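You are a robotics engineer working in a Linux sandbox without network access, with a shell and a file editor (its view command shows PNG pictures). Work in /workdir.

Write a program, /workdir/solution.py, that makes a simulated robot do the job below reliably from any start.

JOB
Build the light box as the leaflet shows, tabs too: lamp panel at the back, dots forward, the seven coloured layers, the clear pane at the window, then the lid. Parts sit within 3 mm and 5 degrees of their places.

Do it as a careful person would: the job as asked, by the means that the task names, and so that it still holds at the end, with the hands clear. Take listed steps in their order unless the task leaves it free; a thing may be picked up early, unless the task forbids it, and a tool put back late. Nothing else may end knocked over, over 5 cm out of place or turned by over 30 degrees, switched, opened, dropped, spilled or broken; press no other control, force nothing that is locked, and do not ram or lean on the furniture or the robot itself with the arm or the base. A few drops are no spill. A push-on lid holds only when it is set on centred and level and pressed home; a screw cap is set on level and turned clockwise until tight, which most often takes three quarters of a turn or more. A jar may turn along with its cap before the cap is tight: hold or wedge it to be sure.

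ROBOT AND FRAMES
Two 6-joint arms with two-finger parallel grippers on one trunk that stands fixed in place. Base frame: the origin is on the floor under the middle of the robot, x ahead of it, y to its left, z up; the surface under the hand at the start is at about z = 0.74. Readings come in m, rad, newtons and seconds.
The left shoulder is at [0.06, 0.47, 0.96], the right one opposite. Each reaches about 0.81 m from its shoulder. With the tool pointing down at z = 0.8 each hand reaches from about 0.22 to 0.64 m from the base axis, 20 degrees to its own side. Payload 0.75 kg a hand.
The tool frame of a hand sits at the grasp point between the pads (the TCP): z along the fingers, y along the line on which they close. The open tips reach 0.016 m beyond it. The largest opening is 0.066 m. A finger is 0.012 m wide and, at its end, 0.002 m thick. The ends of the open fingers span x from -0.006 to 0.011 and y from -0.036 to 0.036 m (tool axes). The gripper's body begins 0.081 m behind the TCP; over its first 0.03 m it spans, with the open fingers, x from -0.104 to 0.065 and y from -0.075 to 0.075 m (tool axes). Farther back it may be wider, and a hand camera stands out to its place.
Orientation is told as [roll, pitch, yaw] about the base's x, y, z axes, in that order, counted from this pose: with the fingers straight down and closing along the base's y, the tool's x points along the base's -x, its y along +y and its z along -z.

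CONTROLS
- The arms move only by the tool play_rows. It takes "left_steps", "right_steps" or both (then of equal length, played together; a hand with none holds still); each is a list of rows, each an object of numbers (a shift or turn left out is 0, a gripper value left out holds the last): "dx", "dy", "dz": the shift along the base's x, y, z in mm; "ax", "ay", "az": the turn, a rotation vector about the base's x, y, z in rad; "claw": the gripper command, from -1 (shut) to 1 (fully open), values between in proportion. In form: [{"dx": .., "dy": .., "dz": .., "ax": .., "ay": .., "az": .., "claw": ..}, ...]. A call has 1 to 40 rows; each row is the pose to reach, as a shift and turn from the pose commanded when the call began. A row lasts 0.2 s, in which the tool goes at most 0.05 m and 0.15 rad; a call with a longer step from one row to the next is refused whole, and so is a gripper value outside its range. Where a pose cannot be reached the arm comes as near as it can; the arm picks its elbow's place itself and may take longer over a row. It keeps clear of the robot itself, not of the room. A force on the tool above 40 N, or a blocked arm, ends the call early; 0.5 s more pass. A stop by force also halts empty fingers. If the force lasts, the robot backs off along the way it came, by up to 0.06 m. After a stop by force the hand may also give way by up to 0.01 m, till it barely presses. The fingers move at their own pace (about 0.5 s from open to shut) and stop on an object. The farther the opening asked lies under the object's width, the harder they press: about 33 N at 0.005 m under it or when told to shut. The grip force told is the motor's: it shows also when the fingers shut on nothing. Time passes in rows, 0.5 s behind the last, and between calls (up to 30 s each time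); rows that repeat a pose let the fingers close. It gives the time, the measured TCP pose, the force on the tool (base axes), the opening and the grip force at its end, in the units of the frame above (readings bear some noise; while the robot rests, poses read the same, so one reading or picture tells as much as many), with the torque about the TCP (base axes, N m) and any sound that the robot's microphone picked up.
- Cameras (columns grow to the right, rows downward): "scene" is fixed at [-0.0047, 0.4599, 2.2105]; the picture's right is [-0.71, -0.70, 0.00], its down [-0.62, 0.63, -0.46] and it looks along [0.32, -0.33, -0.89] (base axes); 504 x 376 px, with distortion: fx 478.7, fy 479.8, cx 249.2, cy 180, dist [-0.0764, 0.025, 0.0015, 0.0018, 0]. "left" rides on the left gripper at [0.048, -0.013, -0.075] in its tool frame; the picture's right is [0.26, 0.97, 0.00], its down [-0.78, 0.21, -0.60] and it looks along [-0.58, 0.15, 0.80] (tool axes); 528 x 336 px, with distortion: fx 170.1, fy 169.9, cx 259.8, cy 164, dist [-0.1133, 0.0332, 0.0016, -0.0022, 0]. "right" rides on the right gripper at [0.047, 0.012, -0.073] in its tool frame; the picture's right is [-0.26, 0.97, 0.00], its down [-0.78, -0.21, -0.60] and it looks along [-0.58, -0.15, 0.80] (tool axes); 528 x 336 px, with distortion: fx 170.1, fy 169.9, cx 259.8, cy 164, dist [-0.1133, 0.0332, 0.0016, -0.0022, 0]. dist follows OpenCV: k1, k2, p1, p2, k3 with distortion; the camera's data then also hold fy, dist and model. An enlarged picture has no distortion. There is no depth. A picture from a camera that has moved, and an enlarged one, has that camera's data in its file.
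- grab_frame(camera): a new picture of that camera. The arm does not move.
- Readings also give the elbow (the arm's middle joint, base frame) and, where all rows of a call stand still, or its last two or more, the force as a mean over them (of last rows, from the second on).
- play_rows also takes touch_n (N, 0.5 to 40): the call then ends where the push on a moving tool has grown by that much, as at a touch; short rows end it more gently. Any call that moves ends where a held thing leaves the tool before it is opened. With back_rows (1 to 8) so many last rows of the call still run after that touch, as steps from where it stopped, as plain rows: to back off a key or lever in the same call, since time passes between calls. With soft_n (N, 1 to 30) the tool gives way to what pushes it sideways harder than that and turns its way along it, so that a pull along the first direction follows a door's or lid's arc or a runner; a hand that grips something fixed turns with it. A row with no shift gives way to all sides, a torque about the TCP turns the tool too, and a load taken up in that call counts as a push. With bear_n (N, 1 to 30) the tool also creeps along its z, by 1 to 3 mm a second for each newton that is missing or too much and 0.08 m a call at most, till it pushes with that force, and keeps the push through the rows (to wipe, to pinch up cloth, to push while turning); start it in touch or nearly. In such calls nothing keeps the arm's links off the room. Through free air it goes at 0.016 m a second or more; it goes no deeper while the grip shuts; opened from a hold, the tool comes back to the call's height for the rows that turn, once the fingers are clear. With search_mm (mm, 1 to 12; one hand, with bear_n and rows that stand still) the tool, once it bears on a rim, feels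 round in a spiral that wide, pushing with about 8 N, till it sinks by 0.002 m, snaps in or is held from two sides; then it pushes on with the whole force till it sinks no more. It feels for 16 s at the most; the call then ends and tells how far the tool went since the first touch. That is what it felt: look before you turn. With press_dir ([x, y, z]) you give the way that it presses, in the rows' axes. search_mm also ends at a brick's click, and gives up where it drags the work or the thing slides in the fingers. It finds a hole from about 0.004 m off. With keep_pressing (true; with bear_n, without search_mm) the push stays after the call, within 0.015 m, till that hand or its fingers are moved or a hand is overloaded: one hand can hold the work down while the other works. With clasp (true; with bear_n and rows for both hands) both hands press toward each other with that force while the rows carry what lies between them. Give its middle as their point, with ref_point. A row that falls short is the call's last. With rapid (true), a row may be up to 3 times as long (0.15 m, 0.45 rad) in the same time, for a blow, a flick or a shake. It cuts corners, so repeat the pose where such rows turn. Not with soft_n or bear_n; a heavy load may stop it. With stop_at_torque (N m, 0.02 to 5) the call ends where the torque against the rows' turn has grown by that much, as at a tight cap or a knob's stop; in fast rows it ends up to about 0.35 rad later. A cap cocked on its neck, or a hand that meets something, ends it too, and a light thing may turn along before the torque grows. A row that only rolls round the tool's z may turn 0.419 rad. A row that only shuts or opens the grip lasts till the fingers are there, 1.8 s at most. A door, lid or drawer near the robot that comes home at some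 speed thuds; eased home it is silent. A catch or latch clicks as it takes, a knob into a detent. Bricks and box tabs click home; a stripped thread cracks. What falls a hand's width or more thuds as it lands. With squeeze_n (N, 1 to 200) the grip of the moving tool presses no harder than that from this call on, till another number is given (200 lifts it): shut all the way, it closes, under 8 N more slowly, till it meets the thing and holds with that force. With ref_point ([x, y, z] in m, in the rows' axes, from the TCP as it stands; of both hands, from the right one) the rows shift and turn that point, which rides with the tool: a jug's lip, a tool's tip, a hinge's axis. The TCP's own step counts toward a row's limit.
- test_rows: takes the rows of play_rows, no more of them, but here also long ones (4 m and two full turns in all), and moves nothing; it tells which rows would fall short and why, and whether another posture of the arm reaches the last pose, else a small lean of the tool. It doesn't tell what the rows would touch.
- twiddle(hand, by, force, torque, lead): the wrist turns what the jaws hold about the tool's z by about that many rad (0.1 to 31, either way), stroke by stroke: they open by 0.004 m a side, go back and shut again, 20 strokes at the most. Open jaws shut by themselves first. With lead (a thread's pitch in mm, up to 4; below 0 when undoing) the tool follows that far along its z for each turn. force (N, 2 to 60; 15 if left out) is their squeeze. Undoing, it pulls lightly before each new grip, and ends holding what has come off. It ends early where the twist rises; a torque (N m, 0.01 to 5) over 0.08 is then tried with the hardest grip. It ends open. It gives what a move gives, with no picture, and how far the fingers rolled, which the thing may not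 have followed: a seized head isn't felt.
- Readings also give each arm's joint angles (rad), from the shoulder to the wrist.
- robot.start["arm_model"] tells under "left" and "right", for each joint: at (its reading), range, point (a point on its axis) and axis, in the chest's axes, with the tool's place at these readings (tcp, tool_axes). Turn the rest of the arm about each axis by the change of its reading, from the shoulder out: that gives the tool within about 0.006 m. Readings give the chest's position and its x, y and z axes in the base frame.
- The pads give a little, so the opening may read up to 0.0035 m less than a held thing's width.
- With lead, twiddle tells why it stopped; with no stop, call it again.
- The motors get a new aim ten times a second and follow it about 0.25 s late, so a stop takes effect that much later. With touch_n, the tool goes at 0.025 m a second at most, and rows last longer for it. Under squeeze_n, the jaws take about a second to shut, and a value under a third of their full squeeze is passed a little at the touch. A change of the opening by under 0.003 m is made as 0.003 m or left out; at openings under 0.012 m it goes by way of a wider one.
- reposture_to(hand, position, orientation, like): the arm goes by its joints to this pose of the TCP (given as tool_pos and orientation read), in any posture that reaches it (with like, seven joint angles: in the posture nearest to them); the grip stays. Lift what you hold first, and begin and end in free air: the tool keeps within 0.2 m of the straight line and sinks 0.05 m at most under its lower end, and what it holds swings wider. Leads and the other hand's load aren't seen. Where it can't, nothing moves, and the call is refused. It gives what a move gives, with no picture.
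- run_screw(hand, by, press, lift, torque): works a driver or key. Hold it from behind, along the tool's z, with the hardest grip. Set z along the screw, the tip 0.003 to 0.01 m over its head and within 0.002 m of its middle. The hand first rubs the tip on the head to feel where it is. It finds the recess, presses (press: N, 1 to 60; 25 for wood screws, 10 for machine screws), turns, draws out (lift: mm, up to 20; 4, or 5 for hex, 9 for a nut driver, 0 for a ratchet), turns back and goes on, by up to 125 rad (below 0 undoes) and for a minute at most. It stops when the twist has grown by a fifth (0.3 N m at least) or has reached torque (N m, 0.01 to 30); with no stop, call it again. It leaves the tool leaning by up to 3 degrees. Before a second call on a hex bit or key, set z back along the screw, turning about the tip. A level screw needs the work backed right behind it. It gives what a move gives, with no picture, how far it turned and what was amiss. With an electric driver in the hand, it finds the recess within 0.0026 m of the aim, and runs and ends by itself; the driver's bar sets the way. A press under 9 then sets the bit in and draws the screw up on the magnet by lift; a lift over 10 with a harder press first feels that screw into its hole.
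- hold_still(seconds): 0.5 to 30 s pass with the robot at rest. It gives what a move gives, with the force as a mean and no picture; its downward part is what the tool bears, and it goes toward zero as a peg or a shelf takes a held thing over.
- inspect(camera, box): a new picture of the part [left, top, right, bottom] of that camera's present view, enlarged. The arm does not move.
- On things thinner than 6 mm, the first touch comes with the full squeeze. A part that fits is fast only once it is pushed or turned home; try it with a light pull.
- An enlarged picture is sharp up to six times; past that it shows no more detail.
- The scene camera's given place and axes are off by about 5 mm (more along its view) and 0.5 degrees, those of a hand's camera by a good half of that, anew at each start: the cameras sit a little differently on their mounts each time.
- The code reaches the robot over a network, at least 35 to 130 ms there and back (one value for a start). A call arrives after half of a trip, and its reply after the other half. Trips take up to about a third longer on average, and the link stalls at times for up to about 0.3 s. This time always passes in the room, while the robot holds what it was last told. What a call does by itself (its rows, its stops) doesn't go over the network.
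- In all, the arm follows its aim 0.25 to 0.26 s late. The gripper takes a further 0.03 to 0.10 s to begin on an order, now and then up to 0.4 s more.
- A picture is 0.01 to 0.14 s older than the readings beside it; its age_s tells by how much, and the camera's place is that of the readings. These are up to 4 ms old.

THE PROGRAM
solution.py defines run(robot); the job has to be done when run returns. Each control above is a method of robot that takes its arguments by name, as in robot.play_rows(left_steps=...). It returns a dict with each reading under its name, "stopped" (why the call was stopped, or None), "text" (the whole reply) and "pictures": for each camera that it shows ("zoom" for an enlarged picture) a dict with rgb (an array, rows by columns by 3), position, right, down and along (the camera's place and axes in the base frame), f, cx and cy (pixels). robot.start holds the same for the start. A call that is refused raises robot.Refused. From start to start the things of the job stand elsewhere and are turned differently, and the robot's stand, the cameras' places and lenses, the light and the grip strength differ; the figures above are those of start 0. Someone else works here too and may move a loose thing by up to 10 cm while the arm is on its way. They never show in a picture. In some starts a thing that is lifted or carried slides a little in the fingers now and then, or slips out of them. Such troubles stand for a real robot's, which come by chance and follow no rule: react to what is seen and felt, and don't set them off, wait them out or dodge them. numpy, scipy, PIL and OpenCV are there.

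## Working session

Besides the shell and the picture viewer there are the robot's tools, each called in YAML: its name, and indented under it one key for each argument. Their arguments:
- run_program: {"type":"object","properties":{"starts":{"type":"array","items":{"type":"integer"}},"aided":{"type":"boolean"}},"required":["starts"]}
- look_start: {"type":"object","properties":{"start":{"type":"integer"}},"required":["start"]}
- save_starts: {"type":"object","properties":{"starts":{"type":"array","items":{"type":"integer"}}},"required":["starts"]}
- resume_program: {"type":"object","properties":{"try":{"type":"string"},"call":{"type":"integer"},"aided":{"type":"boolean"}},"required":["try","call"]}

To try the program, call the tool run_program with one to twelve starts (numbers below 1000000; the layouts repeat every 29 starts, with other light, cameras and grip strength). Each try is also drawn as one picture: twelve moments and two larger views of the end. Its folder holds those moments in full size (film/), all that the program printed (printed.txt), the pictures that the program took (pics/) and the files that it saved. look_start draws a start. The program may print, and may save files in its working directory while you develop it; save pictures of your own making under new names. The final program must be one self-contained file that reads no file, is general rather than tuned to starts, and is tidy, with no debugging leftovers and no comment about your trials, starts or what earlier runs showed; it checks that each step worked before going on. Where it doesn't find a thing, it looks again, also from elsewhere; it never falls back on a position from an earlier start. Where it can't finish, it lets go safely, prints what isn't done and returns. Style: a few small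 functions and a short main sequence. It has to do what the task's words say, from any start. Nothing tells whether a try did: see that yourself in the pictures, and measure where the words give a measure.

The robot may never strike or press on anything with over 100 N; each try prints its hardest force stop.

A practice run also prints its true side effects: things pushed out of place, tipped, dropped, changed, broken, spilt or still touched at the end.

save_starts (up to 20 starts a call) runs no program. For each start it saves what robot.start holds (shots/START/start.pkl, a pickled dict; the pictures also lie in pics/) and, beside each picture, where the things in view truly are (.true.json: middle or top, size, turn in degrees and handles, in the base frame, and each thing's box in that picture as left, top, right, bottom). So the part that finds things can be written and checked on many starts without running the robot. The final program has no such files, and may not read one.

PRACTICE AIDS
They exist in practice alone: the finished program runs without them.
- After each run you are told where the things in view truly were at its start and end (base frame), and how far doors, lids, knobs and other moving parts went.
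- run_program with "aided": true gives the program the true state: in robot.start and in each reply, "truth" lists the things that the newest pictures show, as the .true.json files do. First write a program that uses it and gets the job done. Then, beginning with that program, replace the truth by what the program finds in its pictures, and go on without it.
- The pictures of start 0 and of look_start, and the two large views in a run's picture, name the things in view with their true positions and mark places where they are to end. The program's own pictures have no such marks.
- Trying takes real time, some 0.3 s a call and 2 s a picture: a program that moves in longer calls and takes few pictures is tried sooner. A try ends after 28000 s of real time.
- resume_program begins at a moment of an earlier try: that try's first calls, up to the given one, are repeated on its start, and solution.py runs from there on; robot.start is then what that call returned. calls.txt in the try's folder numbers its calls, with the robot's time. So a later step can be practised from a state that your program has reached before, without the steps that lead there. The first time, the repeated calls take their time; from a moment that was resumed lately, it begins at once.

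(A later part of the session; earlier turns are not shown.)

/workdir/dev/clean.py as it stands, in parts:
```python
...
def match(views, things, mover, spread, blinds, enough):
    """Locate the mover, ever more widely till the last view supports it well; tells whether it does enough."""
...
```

```bash
cd /workdir; cat dev/p3_arm.py dev/p4_survey.py
```

```text
# ---------------------------------------------------------------- arms

OPEN, HALF, NARROW, AJAR, SHUT = 1.0, 0.3, -0.35, -0.7, -1.0


class Arm:
    """One arm, steered in joint space so that friction and the readings' errors can be allowed for."""

    JOINTS = [0, 1, 3, 4, 5, 6]
    LENGTH = 0.606                                        # from the shoulder to the wrist, stretched out
    PLAY = np.array([4.5, 15, 9, 4.5, 4.5, 4.5]) * 0.001  # half the dead band of each joint, rad
    WANDER = np.array([10, 12, 15, 45, 45, 45]) * 0.001   # how far each joint may be from its reading

    def __init__(self, robot, name):
        start, model = robot.start, robot.start["arm_model"][name]
        self.robot, self.name, self.side = robot, name, SIDE[name]
        self.chest = pose(start["chest position"], np.array(start["chest axes"]).T)
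        self.zero, self.limits, self.points, self.axes = (
            np.array(model[key], float)[self.JOINTS] for key in ("at", "range", "point", "axis"))
        self.axes /= np.linalg.norm(self.axes, axis=1)[:, None]
        self.flange = pose(model["tcp"], np.array(model["tool_axes"]).T)
        self.errors = []                                  # pairs of (read angles, error seen there)
        self.hand = Thing(name + " hand")
        self.read(start)
        self.order, self.slack, self.sag = self.angles, np.zeros(6), np.zeros(6)
        self.camera = Camera(robot, name, self.hand)

    def read(self, reply):
        self.angles = np.array(reply[self.name + "_joint angles"])[self.JOINTS]
        self.opening = reply[self.name + "_opening"]
        shift, twist = self.error(self.angles)
        self.hand.local = shifted(self.forward(self.angles + twist), shift)
        self.hand.boxes = finger_boxes(self.opening)

    def forward(self, q, jacobian=False):
        T, lines = self.chest, []
        for point, axis, R in zip(self.points, self.axes, turn(self.axes * (q - self.zero)[:, None])):
            lines.append((place(T, point), T[:3, :3] @ axis))
            T = T @ pose(point - R @ point, R)
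        T = T @ self.flange
        if jacobian:
            points, axes = np.swapaxes(lines, 0, 1)
            return T, np.c_[np.cross(axes, T[:3, 3] - points), axes].T
        return T

    def inverse(self, goal, q):
        for _ in range(30):
            T, J = self.forward(q, True)
            miss = gap(T, goal)
            if np.abs(miss).max() < 1e-6:
                break
            step = np.linalg.solve(J.T @ J + 1e-5 * np.eye(6), J.T @ miss)
            q = q + step / max(1, np.abs(step).max() / 0.3)
        return q

    def learn(self):
        """Keep in mind how the hand, as just seen, differs from its readings: by a shift and a twist of the wrist."""
        twist = np.zeros(6)
        for _ in range(4):
            T, J = self.forward(self.angles + twist, True)
            miss = gap(T, self.hand.pose)
            twist[3:] += np.linalg.solve(J[3:, 3:], miss[3:])
        self.errors.append((self.angles, np.r_[miss[:3], twist]))

    def error(self, q):
        """The shift and twist to expect where the joints read q."""
        if not self.errors:
            return np.zeros(3), np.zeros(6)
        places, errors = map(np.array, zip(*self.errors[::-1]))
        weights = (0.6 ** np.arange(len(places)) + 0.02) / (((places - q) ** 2).sum(1) + 0.002) ** 2
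        return np.split(weights @ errors / weights.sum(), [3])

    def doubt(self):
        """How far off the hand may be; less so near postures in which it has been seen."""
        novelty = min([0.8] + [np.linalg.norm(self.angles - at) for at, _ in self.errors]) + 0.2
        return np.c_[self.forward(self.angles, True)[1] * self.WANDER, doubt(6, 0)[:, :3]] * novelty

    def wrist(self, goals):
        """The wrist's bearing and elevation from the shoulder at these tool poses, and half the elbow's bend."""
        x, y, z = np.moveaxis(goals[..., :3, :] @ [0, 0, -0.2, 1] - place(self.chest, self.points[1]), -1, 0)
        half = np.arccos(np.minimum(np.sqrt(x ** 2 + y ** 2 + z ** 2) / self.LENGTH, 1))
        return np.arctan2(y, x), np.arctan2(z, np.hypot(x, y)), half

    def ease(self, goals):
        """About how far the arm stays from the end of its reach and from a straight wrist at these tool poses, rad."""
        bearing, elevation, half = self.wrist(goals)
        pitch = elevation - half
        forearm = np.stack([np.cos(bearing) * np.cos(pitch), np.sin(bearing) * np.cos(pitch), np.sin(pitch)], -1)
        bend = np.arccos((forearm * goals[..., :3, 2]).sum(-1))
        return np.minimum(2 * (half + np.minimum(elevation, 0.1)) - 0.2, bend)

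    def easiest(self, goals):
        """The first of these tool poses that the arm reaches with ease, or else the easiest."""
        return max(goals, key=lambda goal: min(self.ease(goal), 0.35))

    def posture(self, goal):
        """What the joints read at a tool pose, with the elbow up and the wrist bent down; None if out of reach."""
        bearing, elevation, half = self.wrist(goal)
        q = np.array([-self.side * bearing, 1.37 - elevation - half, max(0.2 + 2 * half, 0.4), 0, 0, 0])
        q[3:] = Rotation.from_matrix(self.forward(q)[:3, :3].T @ goal[:3, :3]).as_euler("ZYZ")
        q[[3, 5]] *= -self.side
        for _ in range(2):
            shift, twist = self.error(q)
            q = self.inverse(shifted(goal, -shift), q + twist) - twist
        there = np.abs(gap(self.forward(q + twist), shifted(goal, -shift))).max() < MM
        free = np.all((q > self.limits[:, 0] + 0.02) & (q < self.limits[:, 1] - 0.02))
        return q if there and free and q[2] > 0.3 and q[4] > 0.12 else None

    def path(self, goals, pace):
        """Joint angles, row by row, that lead the tool through the goals at so many m a row."""
        path = [self.angles]
        for goal in goals:
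            q0, q1 = path[-1], self.posture(goal)
            if q1 is None:
                raise Trouble(f"the {self.name} arm cannot reach {goal[:3, 3].round(3)}")
            between = [self.forward(q) for q in np.linspace(q0, q1, 9)]
            p0, p1 = between[0][:3, 3], between[-1][:3, 3]
            swing = 8 * max(np.linalg.norm(gap(A, B)[3:]) for A, B in zip(between, between[1:]))
            n = int(max(np.linalg.norm(p1 - p0) / pace, swing / min(0.11, 5 * pace))) + 1
            for k in np.arange(1, n + 1) / n:
                q = q0 + k * (q1 - q0)
                path.append(self.inverse(pose(p0 + k * (p1 - p0), self.forward(q)[:3, :3]), q))
        return path

    def move(self, *goals, pace=0.035, then=None, claw=None):
        """Carry the tool along straight lines. `then` is the shift that will follow: the joints run
        up to the goal in that sense, so that they land repeatably and go on without a dead band."""
        path = self.path(goals, pace)
        if then is not None:
            sense = np.sign(self.inverse(shifted(self.forward(path[-1]), then), path[-1]) - path[-1])
            path += [path[-1] - sense * self.PLAY * k for k in (1, 1, 0.6, 0.3, 0)]
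        orders = [self.order]
        for before, q in zip(path, path[1:]):
            self.slack = np.clip(self.slack + 8 * (q - before), -self.PLAY, self.PLAY)
            order = q + self.sag + self.slack
            step = gap(self.forward(orders[-1]), self.forward(order))
            n = int(max(np.linalg.norm(step[:3]) / 0.046, np.linalg.norm(step[3:]) / 0.14)) + 1
            orders += list(np.linspace(orders[-1], order, n + 1)[1:])
        self.play(orders[1:] + orders[-1:], claw)
        trust = min(1, 0.45 + np.linalg.norm(path[-1] - path[0]))
        self.sag = self.sag + trust * (self.order - self.slack - self.angles - self.sag)

    def grip(self, claw):
        self.play([self.order] * 3, claw)

    def play(self, orders, claw):
        """Send joint angles as rows of tool poses."""
        for batch in (orders[k:k + 40] for k in range(0, len(orders), 40)):
            origin, rows = self.forward(self.order), []
            for q in batch:
                step = gap(origin, self.forward(q)) * [1000, 1000, 1000, 1, 1, 1]
                rows.append(dict(zip(("dx", "dy", "dz", "ax", "ay", "az"), map(float, step))))
                if claw is not None:
                    rows[-1]["claw"] = claw
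            reply = self.robot.play_rows(**{self.name + "_steps": rows})
            self.order = batch[-1]
            self.read(reply)
            if reply["stopped"]:
                self.order, self.slack = self.angles, np.zeros(6)
                raise Trouble(f"the {self.name} arm was stopped: {reply['stopped']}")


# ---------------------------------------------------------------- finding the kit

HUES = {"red": (1.25, -0.35), "pink": (0.70, 0.21), "orange": (0.73, -1.15), "yellow": (0.29, -1.65),
        "green": (-0.68, -0.99), "teal": (-1.07, -0.13), "blue": (-0.37, 0.51), "purple": (0.37, 0.65),
        "white": (0.08, -0.10), "wood": (0.39, -0.52), "slate": (0, 0)}
TIPS_BOX, FRONT_BOX = [150, 80, 390, 230], [115, 0, 415, 190]   # parts of a hand camera's view
WIDE_BOX, TALL_BOX = [100, 0, 428, 208], [75, 0, 455, 242]


def likeness(view, colour):
    """How well each pixel matches a colour, from 0 to 1."""
    hue, light = np.array(HUES[colour]), np.clip((view.rgb.max(2) - 85) / 25, 0, 1)
    like = np.exp(-0.5 * (((view.hues - hue) / ([0.12, 0.14] + 0.25 * np.abs(hue))) ** 2).sum(2))
    return np.float32(like * {"white": light, "wood": light, "slate": 1 - light}.get(colour, 1))


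def spot(view, thing, headings, known, step):
    """A few poses on the board at which the colours, away from known things, best match the thing's marks."""
    corner, cells = np.array([0.33, -0.55, BOARD]), (int(0.47 / step), int(1.1 / step))
    lens = np.array([[view.f, 0, view.centre[0]], [0, view.f, view.centre[1]], [0, 0, 1]]) @ inv(view.camera.pose)[:3]
    likes = {colour: likeness(view, colour) for colour, _, _ in thing.marks}
    for like, other in product(likes.values(), known):
        cv2.fillConvexPoly(like, cv2.convexHull(np.int32(view.project(place(other.pose, other.points * 1.03)))), 0)
    stances = turn(np.outer(np.radians(headings), [0, 0, 1]))
    scores = np.zeros((len(stances), *cells[::-1]), np.float32)
    for (score, axes), (colour, weight, points) in product(zip(scores, stances), thing.marks):
        for point in points @ axes.T + corner:
            warp = lens @ np.array([[step, 0, 0, 0], [0, step, 0, 0], [*point, 1]]).T
            score += weight / len(points) * cv2.warpPerspective(likes[colour], warp, cells, flags=cv2.WARP_INVERSE_MAP)
    peaks = np.argwhere((scores > 0.25) & (scores == maximum_filter(scores, (5, 21, 9))))
    return [(scores[k, j, i], pose(corner + [i * step, j * step, 0], stances[k]))
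            for k, j, i in sorted(peaks, key=lambda at: -scores[tuple(at)])[:4]]


def find(views, thing, headings, spread, enough, known=(), blinds=(), step=4 * MM):
    """Stand the thing where its colours and edges match best; tells whether the edges do so enough."""
    fits = [(0, 0, thing.local)]
    for view in views:
        for score, thing.local in spot(view, thing, headings, known, step):
            locate(views, [thing], thing, spread, blinds)
            fits.append((score, support(views, [thing], blinds), thing.local))
    note("find", thing.name, *[f"{a:.2f}/{b:.2f}" for a, b, _ in sorted(fits, key=lambda fit: -fit[0] * fit[1])[:3]])
    colours, edges, thing.local = max(fits, key=lambda fit: fit[0] * fit[1])
    note("  at", gap(np.eye(4), thing.pose))
    return colours > 0.5 and edges > enough


class Cell:
    """The robot and what it knows of the kit."""

    def __init__(self, robot):
        self.arms = {side: Arm(robot, name) for name, side in SIDE.items()}
        self.camera = Camera(robot, "scene")
        self.frame, self.lid = Frame(), Lid()
        self.cards = [Card(*entry) for entry in LEAFLET]
        self.racks, self.done, self.tries = {}, [], 0

    def hands(self):
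        return [arm.hand for arm in self.arms.values()]

    def others(self, things):
        return [thing for thing in self.cards + [self.frame, self.lid] + self.hands() if thing not in things]

    def held(self, arm):
        return next((part for part in self.cards + [self.lid] if part.carrier is arm.hand), None)

    def built(self):
        return [self.frame] + self.done


def park(arm, heading=0.5, claw=None):
    """Hold the hand beside the board, so far ahead that the elbow does not swing out toward a wall."""
    arm.move(pointing([0.3, arm.side * 0.42, 1.01], arm.side * heading, 0.3), claw=claw)


def withdraw(arm, loaded=False):
    """Lift the hand clear of the kit, as straight up as its reach allows, and take it aside; a load stays upright."""
    backed = [back(arm.hand.pose, mm) for mm in (0, 30, 60, 90)]
    clear = arm.easiest([shifted(tool, [0, 0, BOARD + 0.26 - tool[2, 3]]) for tool in backed])
    if clear[2, 3] > arm.hand.pose[2, 3] and arm.posture(clear) is not None:
        arm.move(clear, pace=0.015)
    if loaded:
        arm.move(pointing([0.45, arm.side * 0.28, 1.04], -arm.side * np.pi / 2, 0.87), pace=0.02)
    else:
        park(arm)


def calibrate(arm):
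    """Correct the camera's place on the hand by its view of the open fingertips, if they show clearly."""
    for heading in (0.5, 0.75, 0.25):
        park(arm, heading, OPEN)
        view, given, tips = arm.camera.look(TIPS_BOX), arm.camera.local, fingertips(arm)
        locate([view], [tips], arm.camera, doubt(3.5, 0.01))
        note("calib", arm.name, gap(given, arm.camera.local)[:3], support([view], [tips]))
        if support([view], [tips]) > 0.6:
            return
        arm.camera.local = given


def sight(cell, arm, things, view, enough=0.55):
    """Fix the hand's pose by its camera's view of things that should stand still."""
    expected = arm.hand.local
    seen = match([view], things, arm.hand, arm.doubt(), cell.others(things), enough)
    if not seen or np.linalg.norm(gap(expected, arm.hand.local)[:3]) > 30 * MM:
        arm.hand.local = expected
        raise Trouble(f"the {arm.name} camera does not show the {things[0].name} where it should be")
    arm.learn()
    return view


def hover(cell, arm, lean=0.38):
    """Hold a hand's camera high over its half of the board; on each try a little elsewhere."""
    y = cell.frame.pose[1, 3] / 2 + arm.side * (0.2, 0.27, 0.17)[cell.tries % 3]
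    arm.move(pointing([0.36, y, 1.1], -arm.side * 0.15, lean), claw=OPEN)


def shows_frame(cell, camera, body, spread):
    """Find the frame with one camera; its standing level on the board also tells how the camera's body is posed."""
    frame, given, loose = cell.frame, body.local, doubt(6, [1, 1, 5] if body is camera else [3, 3, 5])
    view = camera.look_at([0.55, 0, BOARD], [0.17, 0.3, 0.03])
    if not find([view], frame, range(-40, 41, 8), loose, 0.5, blinds=cell.done):
        return False
    view = camera.look_at(place(frame.pose, up(50)), [0.08, 0.09, 0.05])
    locate([view], [frame], frame, doubt(2, 1), cell.done)
    level = pose([*frame.pose[:2, 3], BOARD], turn(gap(np.eye(4), frame.pose)[3:] * [0, 0, 1]))
    for _ in range(2):
        refine([view], [frame], {frame: doubt([40, 40, 0], [0, 0, 10]), body: spread}, cell.done,
               {frame: level, body: given})
    note("frame", camera.name, gap(np.eye(4), frame.pose), support([view], [frame], cell.done))
    if support([view], [frame], cell.done) < 0.55:
        body.local = given
    return body.local is not given


def find_frame(cell):
    """With the scene camera or, where an arm or the angle hinders that, with a hand's."""
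    if cell.tries % 3 < 2 and shows_frame(cell, cell.camera, cell.camera, doubt([5, 5, 9], 0.5)):
        return
    for arm in [arm for arm in cell.arms.values() if not cell.held(arm)]:
        hover(cell, arm)
        if shows_frame(cell, arm.camera, arm.hand, arm.doubt()):
            return arm.learn()
    raise Trouble("the frame is not to be seen")


def overview(cell, lean, middle, reach):
    """Each hand's view of its half of the board; the middle is the left half's, counted from the frame."""
    views, reach = [], np.multiply(reach, 1 + 0.2 * (cell.tries % 3))
    for side, arm in cell.arms.items():
        hover(cell, arm, lean)
        sight(cell, arm, cell.built(), arm.camera.look_at(place(cell.frame.pose, up(50)), [0.13, 0.15, 0.06]))
        views.append(arm.camera.look_at(cell.frame.pose[:3, 3] + np.multiply(middle, [1, side, 1]), reach))
    return views


def find_cards(cell):
    """Find the cards that still stand in the racks, and the racks."""
    cards = [card for card in cell.cards if card.carrier is None]
    views = overview(cell, 0.38, [0.035, 0.23, 0.06], [0.14, 0.15, 0.05])
    lean = about(up(85)) @ doubt([3, 3, 0.5], [0.3, 1.5, 1.5])
    for k, card in reversed(list(enumerate(cards))):
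        if not find(views, card, [0], lean, 0.5, [cell.frame], cards[k + 1:], 2 * MM):
            raise Trouble(f"the {card.name} is not to be seen")
        card.side = 1 if card.pose[1, 3] > cell.frame.pose[1, 3] else -1
    for side, view in zip(cell.arms, views):
        row = [card for card in cards if card.side == side]
        for card in row:
            locate([view], [card], card, lean / 2, cards)
        if row:
            rails = cell.racks.setdefault(side, rack(row))
            match([view], [rails], rails, doubt([4, 3, 0.5], [0, 0, 1]), cards, 0.45)
            note("rack", gap(np.eye(4), rails.pose), support([view], [rails], cards), [support([view], [card], cards) for card in row])


def find_lid(cell):
    """Look for it flat on the board, then tilted, then near where it was last."""
    lid, last, others = cell.lid, cell.lid.local, cell.others([cell.lid])
    views = overview(cell, (0.58, 0.66, 0.45)[cell.tries % 3], [0.115, 0.1, 0.02], [0.2, 0.28, 0.02])
    for spread in (doubt([8, 8, 0.5], [0, 0, 7]), doubt(10, 7)):
        if find(views, lid, range(-90, 90, 10), spread, 0.65, [cell.frame], others):
            return
    lid.local = last
    if not match(views, [lid], lid, doubt(3, 2), others, 0.65):
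        raise Trouble("the lid is not to be seen")
```

```bash
cd /workdir; cat dev/p6_lid.py dev/p7_main.py dev/wrap.py; cat /tmp/exp_swing.py; cat /tmp/exp_fuzz.py; ls runs | tail -20
```

```text
# ---------------------------------------------------------------- lid

EASY = 0.45                                               # the least ease with which the lid is put on
KNOB_GRIPS = np.array([pose(axes=turn([0, 0, heading])) @ pointing([-3 * MM, 0, 58 * MM], 0, lean)
                       for heading in np.radians(range(0, 360, 5)) for lean in (0.6, 0.69, 0.78, 0.87)])


def aloft(tools):
    """Tool poses drawn back, and raised so far that the lid clears the frame and the tabs."""
    tools = tools @ pose(up(-30))
    tools[..., 2, 3] = np.maximum(tools[..., 2, 3], BOARD + 0.225)
    return tools


def lid_ease(arm, poses, grips):
    """How easily the arm holds the lid at, and over, each of the poses with each of the grips."""
    tools = np.array(poses)[:, None] @ np.array(grips)
    return arm.ease(np.array([tools, pose(up(60)) @ tools, aloft(tools)])).min(0)


def lid_seats(cell):
    """The lid fits either way round."""
    return [cell.frame.pose @ cell.lid.seat @ pose(axes=turn([0, 0, heading])) for heading in (0, np.pi)]


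def plan_carry(cell, start, goals):
    """The ease, arm and grip with which the lid is carried most easily from the start to one of the goals."""
    plans = []
    for arm in cell.arms.values():
        ease = np.minimum(lid_ease(arm, [start], KNOB_GRIPS)[0], lid_ease(arm, goals, KNOB_GRIPS).max(0))
        plans.append((ease.max(), arm, KNOB_GRIPS[ease.argmax()]))
    return max(plans, key=lambda plan: plan[0])


def free_places(cell):
    """Poses of the lid on free parts of the board behind the frame."""
    taken = np.concatenate([place(thing.pose, thing.points) for thing in [cell.frame, *cell.racks.values()]])
    front = np.mean([rails.pose[:3, 3] for rails in cell.racks.values()], 0)
    spots = [at for at in grid([185, 205, 225], range(-240, 241, 20), [0]) + front
             if np.linalg.norm(taken[:, :2] - at[:2], axis=1).min() > 0.11]
    return [pose(at, turn([0, 0, heading])) for at in spots for heading in np.radians(range(0, 360, 15))]


def pick_lid(cell, lid):
    """Take the lid by its knob, with a grip that will do for the frame or else for a place nearer by."""
    find_lid(cell)
    for arm in cell.arms.values():
        park(arm)
    ease, arm, grip = plan_carry(cell, lid.pose, lid_seats(cell))
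    note("ease", ease)
    if ease < EASY:
        ease, arm, grip = plan_carry(cell, lid.pose, [lid.pose])
    above = shifted(back(lid.pose @ grip, 40), up(50))
    arm.move(shifted(back(above, 20), up(70)), above, claw=HALF)
    for short, pace in ((25, 0.015), (0, 0.008)):
        sight(cell, arm, [lid], arm.camera.look(WIDE_BOX), 0.65)
        arm.move(back(lid.pose @ grip, short), pace=pace)
    sight(cell, arm, [lid], arm.camera.look(WIDE_BOX))
    note("knob", gap(lid.pose @ grip, arm.hand.pose))
    take(arm, lid, 20)
    arm.move(shifted(back(arm.hand.pose, 10), up(40)), pace=0.012)


def shift_lid(cell, arm, lid):
    """Put the lid down where it can be taken with a better grip."""
    places, seats = free_places(cell), lid_seats(cell)
    eases = lid_ease(arm, places, [inv(lid.local)])[:, 0]
    _, stop = max(zip(eases, places), key=lambda way: min(way[0], plan_carry(cell, way[1], seats)[0]))
    arm.move(aloft(arm.hand.pose), aloft(stop @ inv(lid.local)))
    for height, pace in ((40, 0.02), (-4, 0.008)):
        arm.move(shifted(stop, up(height)) @ inv(lid.local), pace=pace)
    let_go(arm, lid, HALF)


def put_lid_on(cell, arm, lid):
    """Carry the lid over the frame and lower it on, watched by the other hand's camera."""
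    watch(cell, -arm.side, lid)
    arm.move(aloft(arm.hand.pose), aloft(cell.frame.pose @ lid.seat @ inv(lid.local)))
    bring(cell, arm, lid, [0, 0, 60], 5, pace=0.015)
    bring(cell, arm, lid, [0, 0, 35], 1.5, pace=0.01)
    ease_in(cell, arm, lid, [0, 0, 13], [1.3, 1.3, 3.5], [0, 0, -3])
    let_go(arm, lid, HALF, cell.frame)


def fit_lid(cell, lid):
    """Close the box, by way of a stop on the board where one grip cannot do it."""
    for arm in cell.arms.values():
        recover(cell, arm)
    for _ in range(3):
        if lid.carrier is None:
            pick_lid(cell, lid)
        if lid.carrier is not cell.frame:
            arm = cell.arms[lid.side]
            eases = lid_ease(arm, lid_seats(cell), [inv(lid.local)])
            lid.seat = inv(cell.frame.pose) @ lid_seats(cell)[eases.argmax()]
            note("eases", eases.max())
            (put_lid_on if eases.max() > EASY - 0.01 * cell.tries else shift_lid)(cell, arm, lid)
        if lid.carrier is cell.frame:
            return check_seat(cell, lid)
    raise Trouble("the lid cannot be taken in a grip that reaches the frame")


# ---------------------------------------------------------------- the job

def over_seat(cell, part):
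    """Whether the part was last known in or above its seat."""
    return np.linalg.norm(gap(cell.frame.pose @ part.seat, part.pose)[:2]) < 25 * MM


def recover(cell, arm):
    """Give up a part that has slipped out of the fingers, and take the hand out of the way."""
    part = cell.held(arm)
    if part and arm.opening < 0.3 * MM:
        part.hand_to(cell.frame if over_seat(cell, part) else None)
    withdraw(arm, loaded=cell.held(arm) is not None)


def survey(cell):
    """Take the hands out of the way and see where things are now."""
    for arm in cell.arms.values():
        recover(cell, arm)
        arm.errors.clear()
        if not cell.held(arm):
            calibrate(arm)
    if cell.lid.side is None or not over_seat(cell, cell.lid):
        find_frame(cell)
    if any(card.carrier is None for card in cell.cards) and not any(map(cell.held, cell.arms.values())):
        find_cards(cell)


def retire(cell, arm):
    """Set down what the hand still holds where it came from, or in a nearer slot of the racks; park the hand."""
    recover(cell, arm)
    part = cell.held(arm)
    if part:
        homes = [part.home] if part is cell.lid else [card.home for card in [part] + cell.done]
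        tool = arm.easiest([home @ inv(part.local) for home in homes])
        for height, pace in ((150, 0.035), (2 if part is cell.lid else 24, 0.008)):
            arm.move(shifted(tool, up(height)), pace=pace)
        let_go(arm, part, HALF)
        withdraw(arm)


def run(robot):
    cell = Cell(robot)
    while cell.tries < 10:
        try:
            survey(cell)
            for card in cell.cards[len(cell.done):]:
                fit_card(cell, card)
            fit_lid(cell, cell.lid)
            break
        except (Trouble, robot.Refused) as trouble:
            note("TROUBLE", trouble)
            print("Trouble:", trouble)
            cell.tries += 1
    for arm in cell.arms.values():
        try:
            retire(cell, arm)
        except (Trouble, robot.Refused) as trouble:
            print("Trouble:", trouble)
    missing = [part.name for part in cell.cards + [cell.lid] if part not in cell.done]
    print("Not in place: " + ", ".join(missing) if missing else "The light box is built.")


# ================= dev only
import pickle, time, traceback
np.set_printoptions(precision=1, suppress=True, linewidth=200)
CALLS = []; OUT = None
def note(*a):
    print(f"[{len(CALLS)}]", file=OUT, *[(x * 1000 if isinstance(x, np.ndarray) else np.round(x, 2).tolist() if isinstance(x, list) else round(float(x), 2) if isinstance(x, float) else x) for x in a])
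class Logged:
    def __init__(s, robot):
        s.r, s.start, s.Refused = robot, robot.start, robot.Refused
    def __getattr__(s, name):
        def call(**k):
            r = getattr(s.r, name)(**k)
            q = {a: b for a, b in r.items() if a != "pictures"}
            q["pictures"] = {c: {a: b for a, b in p.items() if a != "rgb"} for c, p in (r.get("pictures") or {}).items()}
            CALLS.append((name, k, q))
            if r.get("stopped"): note("STOPPED", r["stopped"]); print(len(CALLS), "STOPPED", r["stopped"])
            return r
        return call
_run, _locate, _spot = run, locate, spot
HOOK = None
def locate(views, things, mover, spread, blinds=()):
    before = mover.local
    _locate(views, things, mover, spread, blinds)
    if VERBOSE: note("  loc", mover.name, gap(before, mover.local), [support([v], things, blinds) for v in views])
    if HOOK: HOOK(views, things, mover, blinds)
def spot(view, thing, *a, **k):
    s = _spot(view, thing, *a, **k)
    if VERBOSE and s > 0.2: note("  spot", thing.name, float(s), thing.pose[:3, 3])
    return s
def run(robot):
    global OUT
    t0 = time.process_time()
    if type(robot).__name__ != "Replay": OUT = open("notes.txt", "w", buffering=1)
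    try:
        _run(Logged(robot))
    except Exception:
        print(*[l.strip()[-110:] for l in traceback.format_exc().splitlines()[3:] if "~" not in l and "^" not in l][-7:], sep="\n")
    print("cpu", round(time.process_time() - t0), "t", max(c[2].get("t", 0) for c in CALLS), "calls", len(CALLS), "pics", sum(c[0] == "inspect" for c in CALLS))
    if type(robot).__name__ != "Replay":
        pickle.dump((robot.start, CALLS), open("log.pkl", "wb"))
_take = take
SW = {}
def take(arm, thing, width):
    if not SW:
        r = np.random.default_rng(int(abs(arm.robot.start['left_tool_pos'][0]) * 1e4) + 3)
        SW.update({k: (r.uniform(0.1, 0.35 if k in ('lamp', 'yellow') else 0.6), r.choice([0, 3, 6, 8])) for k in 'lamp pink orange yellow green teal blue purple clear'.split()}, x=0)
    k = thing.name.split()[0]
    if thing.carrier is None and k in SW:
        a, b = SW.pop(k); note("INDUCE", k, float(a), float(b))
        arm.move(back(arm.hand.pose @ pose(axes=turn([0, -a, 0])), b), pace=0.01)
    _take(arm, thing, width)
_sight, _cellinit = sight, Cell.__init__
FZ = {}
def _ci(self, robot):
    _cellinit(self, robot); FZ['rng'] = np.random.default_rng(int(abs(robot.start['left_tool_pos'][0]) * 1e4) + 7); FZ['n'] = 0; FZ['lid'] = 0
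Cell.__init__ = _ci
def sight(cell, arm, things, view, enough=0.55):
    import sys
    lidtime = len(cell.done) == 9
    r = FZ['rng'].random()
    if (not lidtime and FZ['n'] < 4 and r < 0.035) or (lidtime and FZ['lid'] < 3 and r < 0.17):
        FZ['lid' if lidtime else 'n'] += 1
        f = sys._getframe(1); names = []
        while f and len(names) < 6: names.append(f.f_code.co_name); f = f.f_back
        raise Trouble(f"fuzz at {len(CALLS)} card {len(cell.done)} " + "<".join(n for n in names if n[0] != '<' and n not in ('run', 'fit_card', 'fit_lid')))
    return _sight(cell, arm, things, view, enough)
043_start204
043_start206
043_start250
044_start201
044_start202
044_start207
044_start221
044_start254
045_start208
045_start209
045_start210
045_start211
045_start212
045_start213
045_start214
045_start215
045_start216
045_start217
045_start218
045_start219
```

```bash
cd /workdir; grep -n "grip \|near\|TROUBLE" runs/045_start215/notes.txt | head -30; ls runs/045_start215/pics | head -40; cat dev/pics.py; cat /tmp/gs.py
```

```text
29:[27] grip lamp  True [  10.9   -4.3   18.7   44.8 1420.3  -11.8] [0.36, 0.45, 0.4, 0.37, 0.21, 0.27, 0.22, 0.29, 0.23, 0.48]
30:[30] near lamp  [  17.9   -4.9   19.    55.3 1463.4  -11.8] [-128.3   20.    73.4] 0.29
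31:[33] near lamp  [  17.9   -4.9   19.    55.3 1463.4  -11.8] [ 16.3 -54.8  14.9] 0.0
32:[35] near lamp  [  17.8   -5.1   18.8   59.1 1463.   -11.7] [ 12.7 -35.6   4.8] 0.28
33:[37] near lamp  [  17.8   -5.1   18.8   59.1 1463.   -11.7] [ 4.1 -7.2 -8.5] 0.0
34:[39] near lamp  [  17.8   -5.1   18.8   59.1 1463.   -11.7] [ 3.5 -5.9 -5.8] 0.0
35:[41] TROUBLE the fingers missed the lamp panel
42:[54] grip lamp  True [-11.9   1.1   3.5  -8.9 805.6   4. ] [0.6, 0.54, 0.46, 0.49, 0.43, 0.47, 0.48, 0.38, 0.64, 0.86, 0.9, 0.88, 0.36, 0.72]
43:[57] near lamp  [-12.3  -0.3   2.9  14.7 804.3   0. ] [-123.8   55.    36.9] 0.76
44:[60] near lamp  [-12.5  -1.2   2.5   8.7 798.8  12.3] [  1.7 -39.3  14.9] 0.77
45:[62] near lamp  [-13.2  -1.6   1.8   7.  781.9  11.7] [ -1.8 -19.4   8.2] 0.88
46:[64] near lamp  [-13.6  -1.8   1.3   4.3 773.5  15.4] [ 0.9  0.  -1.9] 0.89
47:[66] near lamp  [-13.8  -2.    1.3   3.5 773.7  14.8] [-0.6 -0.8 -1.8] 0.91
48:[73] near lamp  [   3.5   -1.     2.4    5.2 -563.6    4. ] [-132.8  -13.7  -26.1] 0.97
49:[76] near lamp  [   2.5   -2.3    1.3    3.9 -578.6    6.2] [-5.3 18.7 30.4] 0.93
50:[78] near lamp  [   2.4   -2.5    0.9    3.2 -584.6    3.5] [ 0.  15.5 21.4] 0.91
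51:[80] near lamp  [   1.8   -2.8    0.7    2.5 -582.5    3. ] [-2.  -1.6  0.8] 0.89
52:[82] near lamp  [   1.5   -2.7    0.2    2.3 -585.1    1.4] [2.3 1.5 1.9] 0.88
79:[119] grip pink  False [ 1.5  0.2 -1.4 -0.1 -3.4  0.2] [0.98, 0.98, 0.98, 0.46, 0.42, 0.35, 0.25, 0.22, 0.18, 0.41]
89:[152] grip orang False [ 1.3  1.8 -0.7 -3.9  6.  -7.1] [0.99, 0.99, 0.99, 0.39, 0.17, 0.31, 0.35, 0.27, 0.57, 0.52]
99:[187] grip yello False [ 0.7  0.4  1.6 -5.   1.2 -0.3] [0.98, 0.98, 0.98, 0.4, 0.26, 0.29, 0.32, 0.37, 0.19, 0.53]
125:[217] grip green False [ 0.1  0.3 -0.2 -3.8 -7.3 -1.7] [0.98, 0.98, 0.98, 0.38, 0.44, 0.41, 0.32, 0.38, 0.27, 0.26]
139:[256] grip teal  False [-0.6  0.9  0.7 -3.8  7.9 -2.9] [0.99, 0.99, 0.99, 0.27, 0.35, 0.32, 0.36, 0.24, 0.28, 0.3]
150:[275] TROUBLE the right camera does not show the blue layer where it should be
185:[305] grip blue  False [-0.2  0.1 -0.7 -2.1  1.4 -0.9] [1.0, 1.0, 1.0, 0.38, 0.38, 0.4, 0.36, 0.35, 0.38, 0.6]
194:[338] grip purpl False [-1.1  0.6 -3.6  0.3  1.2 -6.7] [1.0, 1.0, 1.0, 0.38, 0.35, 0.36, 0.23, 0.31, 0.24, 0.3]
214:[368] grip clear False [  0.5   1.   -1.3 -12.2  -1.5   5. ] [0.93, 0.96, 0.56, 0.48, 0.4, 0.41, 0.31, 0.34, 0.33, 0.52]
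000_left.json
000_left.png
000_right.json
000_right.png
000_scene.json
000_scene.png
003_zoom.json
003_zoom.png
007_zoom.json
007_zoom.png
008_zoom.json
008_zoom.png
009_zoom.json
009_zoom.png
011_zoom.json
011_zoom.png
012_zoom.json
012_zoom.png
015_zoom.json
015_zoom.png
016_zoom.json
016_zoom.png
019_zoom.json
019_zoom.png
021_zoom.json
021_zoom.png
023_zoom.json
023_zoom.png
031_zoom.json
031_zoom.png
032_zoom.json
032_zoom.png
036_zoom.json
036_zoom.png
040_zoom.json
040_zoom.png
042_zoom.json
042_zoom.png
045_zoom.json
045_zoom.png
"""pics.py RUN call[:x0,y0,x1,y1] ... -> /tmp/a.png"""
import sys,glob,cv2,numpy as np,os,pickle; sys.path.insert(0,'/workdir/dev')
from sheet import sheet
d=glob.glob(f'/workdir/runs/{sys.argv[1]}*')[0]
st,C=pickle.load(open(d+'/log.pkl','rb'))
files=sorted((f for f in glob.glob(d+'/pics/*.png') if '/000_' not in f),key=lambda f:int(os.path.basename(f).split('_')[0]))
at={}
for i,c in enumerate(C):
    for p in c[2]['pictures']: at[i+1]=files.pop(0)
ims=[]
for a in sys.argv[2:]:
    n,*box=a.split(':'); im=cv2.imread(at[int(n)])
    if box: x0,y0,x1,y1=map(int,box[0].split(',')); im=im[y0:y1,x0:x1]
    ims.append(np.uint8(255*(im/255.)**.7))
n=len(ims); sheet(ims,2 if n<5 else 3,size=(760,482) if n<5 else (600,381),labels=sys.argv[2:])
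import re,glob,sys,numpy as np
np.set_printoptions(precision=2,suppress=True,linewidth=200)
D={}
for f in sum((glob.glob(f'/workdir/runs/{a}*/notes.txt') for a in sys.argv[1:]),[]):
    for l in open(f):
        m=re.match(r'\[(\d+)\] grip (\w+) +(True|False) \[([^\]]*)\] \[([^\]]*)\]',l)
        if not m: continue
        v=np.array(m[4].split(),float); s=np.array(m[5].split(','),float)
        if len(s)!=10: continue
        far=np.abs(np.arange(0,1.4,0.15)-v[4]/1000)>0.42
        D.setdefault(m[2] if m[2] in('lamp','clear') else 'col',[]).append((s.max(),s[far].max()))
for k,v in D.items():
    v=np.array(v); print(k,len(v),'best',np.sort(v[:,0])[:12],'junk',np.sort(v[:,1])[::-1][:10])
```

```bash
cd /workdir; python dev/pics.py 045_start215 26 27 54 119; python /tmp/gs.py 04
```

```text
col 137 best [0.73 0.92 0.94 0.94 0.94 0.96 0.96 0.96 0.96 0.96 0.97 0.97] junk [0.93 0.72 0.72 0.69 0.67 0.66 0.66 0.66 0.64 0.61]
lamp 24 best [0.48 0.6  0.85 0.85 0.89 0.9  0.92 0.93 0.94 0.94 0.95 0.95] junk [0.7  0.6  0.56 0.51 0.5  0.48 0.46 0.45 0.45 0.45]
clear 25 best [0.45 0.45 0.49 0.51 0.52 0.66 0.67 0.77 0.78 0.84 0.89 0.89] junk [0.56 0.54 0.54 0.54 0.52 0.52 0.52 0.51 0.5  0.5 ]
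```

View /tmp/a.png

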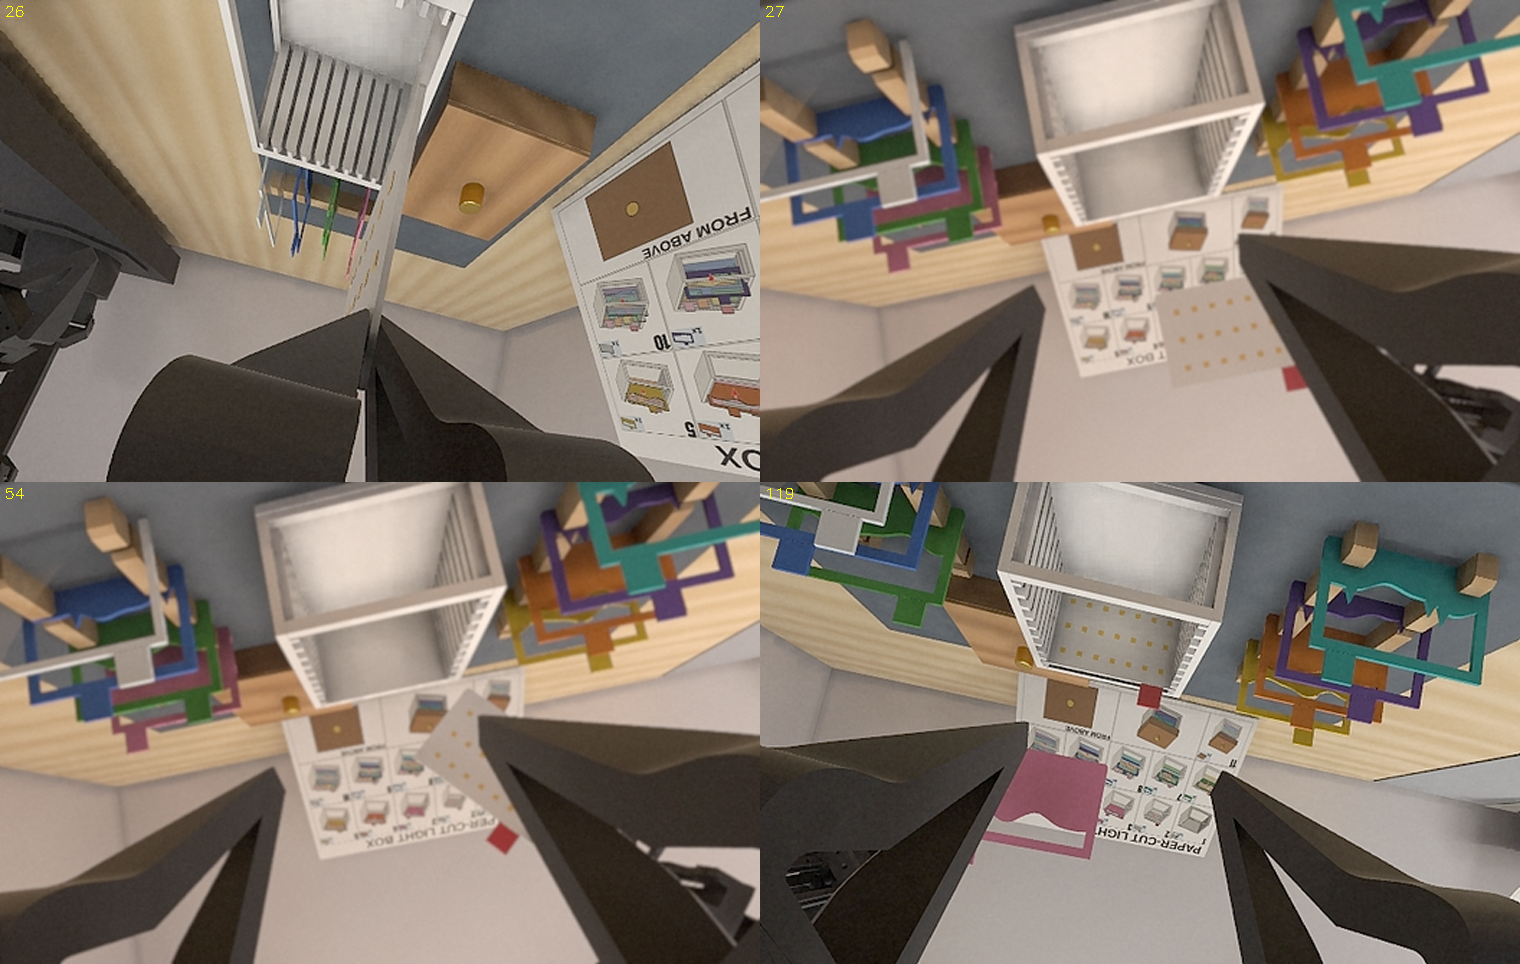

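```bash
cd /workdir; python - <<'E'
import re,glob,numpy as np
for f in sorted(glob.glob('/workdir/runs/0[34]*/notes.txt')):
    for l in open(f):
        m=re.match(r'\[(\d+)\] grip (\w+) +(True|False) \[([^\]]*)\] \[([^\]]*)\]',l)
        if m:
            s=np.array(m[5].split(','),float)
            if s.max()<0.8: print(f.split('/')[-2],l.strip()[:150])
E
```

```text
034_start181 [46] grip lamp  False [ 0.8 -2.2  5.  -1.5 40.9 -1.3] [0.6, 0.63, 0.63, 0.29, 0.35, 0.23, 0.27, 0.37, 0.55, 0.44]
034_start190 [44] grip lamp  True [ -0.1   1.5  -9.2  -6.1 101.8  -0.7] [0.6, 0.66, 0.44, 0.33, 0.24, 0.34, 0.3, 0.33, 0.45, 0.47]
034_start190 [128] grip lamp  True [  6.3  -1.8  14.4  11.9 -10.4  -2.6] [0.59, 0.62, 0.38, 0.33, 0.31, 0.21, 0.35, 0.29, 0.45, 0.51]
040_start200 [565] grip clear True [  4.3  -1.7   1.2  19.3 645.1 -24.6] [0.42, 0.41, 0.45, 0.74, 0.77, 0.78, 0.71, 0.25, 0.23, 0.32]
040_start221 [549] grip clear True [  6.   -0.5   2.2   2.8 624.7  -8.3] [0.41, 0.49, 0.51, 0.72, 0.77, 0.76, 0.33, 0.39, 0.24, 0.22]
040_start221 [581] grip clear True [  3.5  -0.2  18.3   8.6 156.1   6.4] [0.44, 0.45, 0.41, 0.4, 0.38, 0.28, 0.31, 0.33, 0.23, 0.28]
040_start221 [597] grip clear True [11.  -0.2 24.3  4.  98.3  0.2] [0.52, 0.37, 0.36, 0.39, 0.36, 0.29, 0.3, 0.37, 0.18, 0.35]
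040_start221 [613] grip clear True [10.9 -2.6 19.1 21.2 86.5 -6.2] [0.61, 0.67, 0.48, 0.46, 0.46, 0.31, 0.38, 0.24, 0.3, 0.42]
040_start221 [626] grip clear True [  3.6  -0.7  19.3  10.7 166.4   1.6] [0.42, 0.49, 0.38, 0.36, 0.36, 0.3, 0.32, 0.33, 0.24, 0.24]
040_start221 [642] grip clear True [  0.2   0.9  11.1 -15.8 302.3  -1.9] [0.43, 0.42, 0.45, 0.41, 0.4, 0.26, 0.27, 0.29, 0.35, 0.28]
040_start221 [656] grip clear True [10.7 -1.1 19.1 12.3 83.8  3.9] [0.62, 0.66, 0.41, 0.43, 0.49, 0.46, 0.19, 0.36, 0.33, 0.29]
040_start221 [669] grip clear True [ -9.3   3.2  12.9 -45.1 490.2   8.1] [0.48, 0.44, 0.34, 0.38, 0.51, 0.38, 0.29, 0.32, 0.35, 0.26]
043_start202 [68] grip lamp  False [  7.6  -2.9  -3.   28.7 180.1   2.8] [0.6, 0.4, 0.37, 0.22, 0.28, 0.33, 0.16, 0.27, 0.38, 0.23]
043_start202 [336] grip green True [ -8.5  -2.2  -4.7   3.3 -54.9   6.1] [0.68, 0.73, 0.32, 0.22, 0.36, 0.44, 0.33, 0.31, 0.33, 0.43]
045_start215 [27] grip lamp  True [  10.9   -4.3   18.7   44.8 1420.3  -11.8] [0.36, 0.45, 0.4, 0.37, 0.21, 0.27, 0.22, 0.29, 0.23, 0.48]
```

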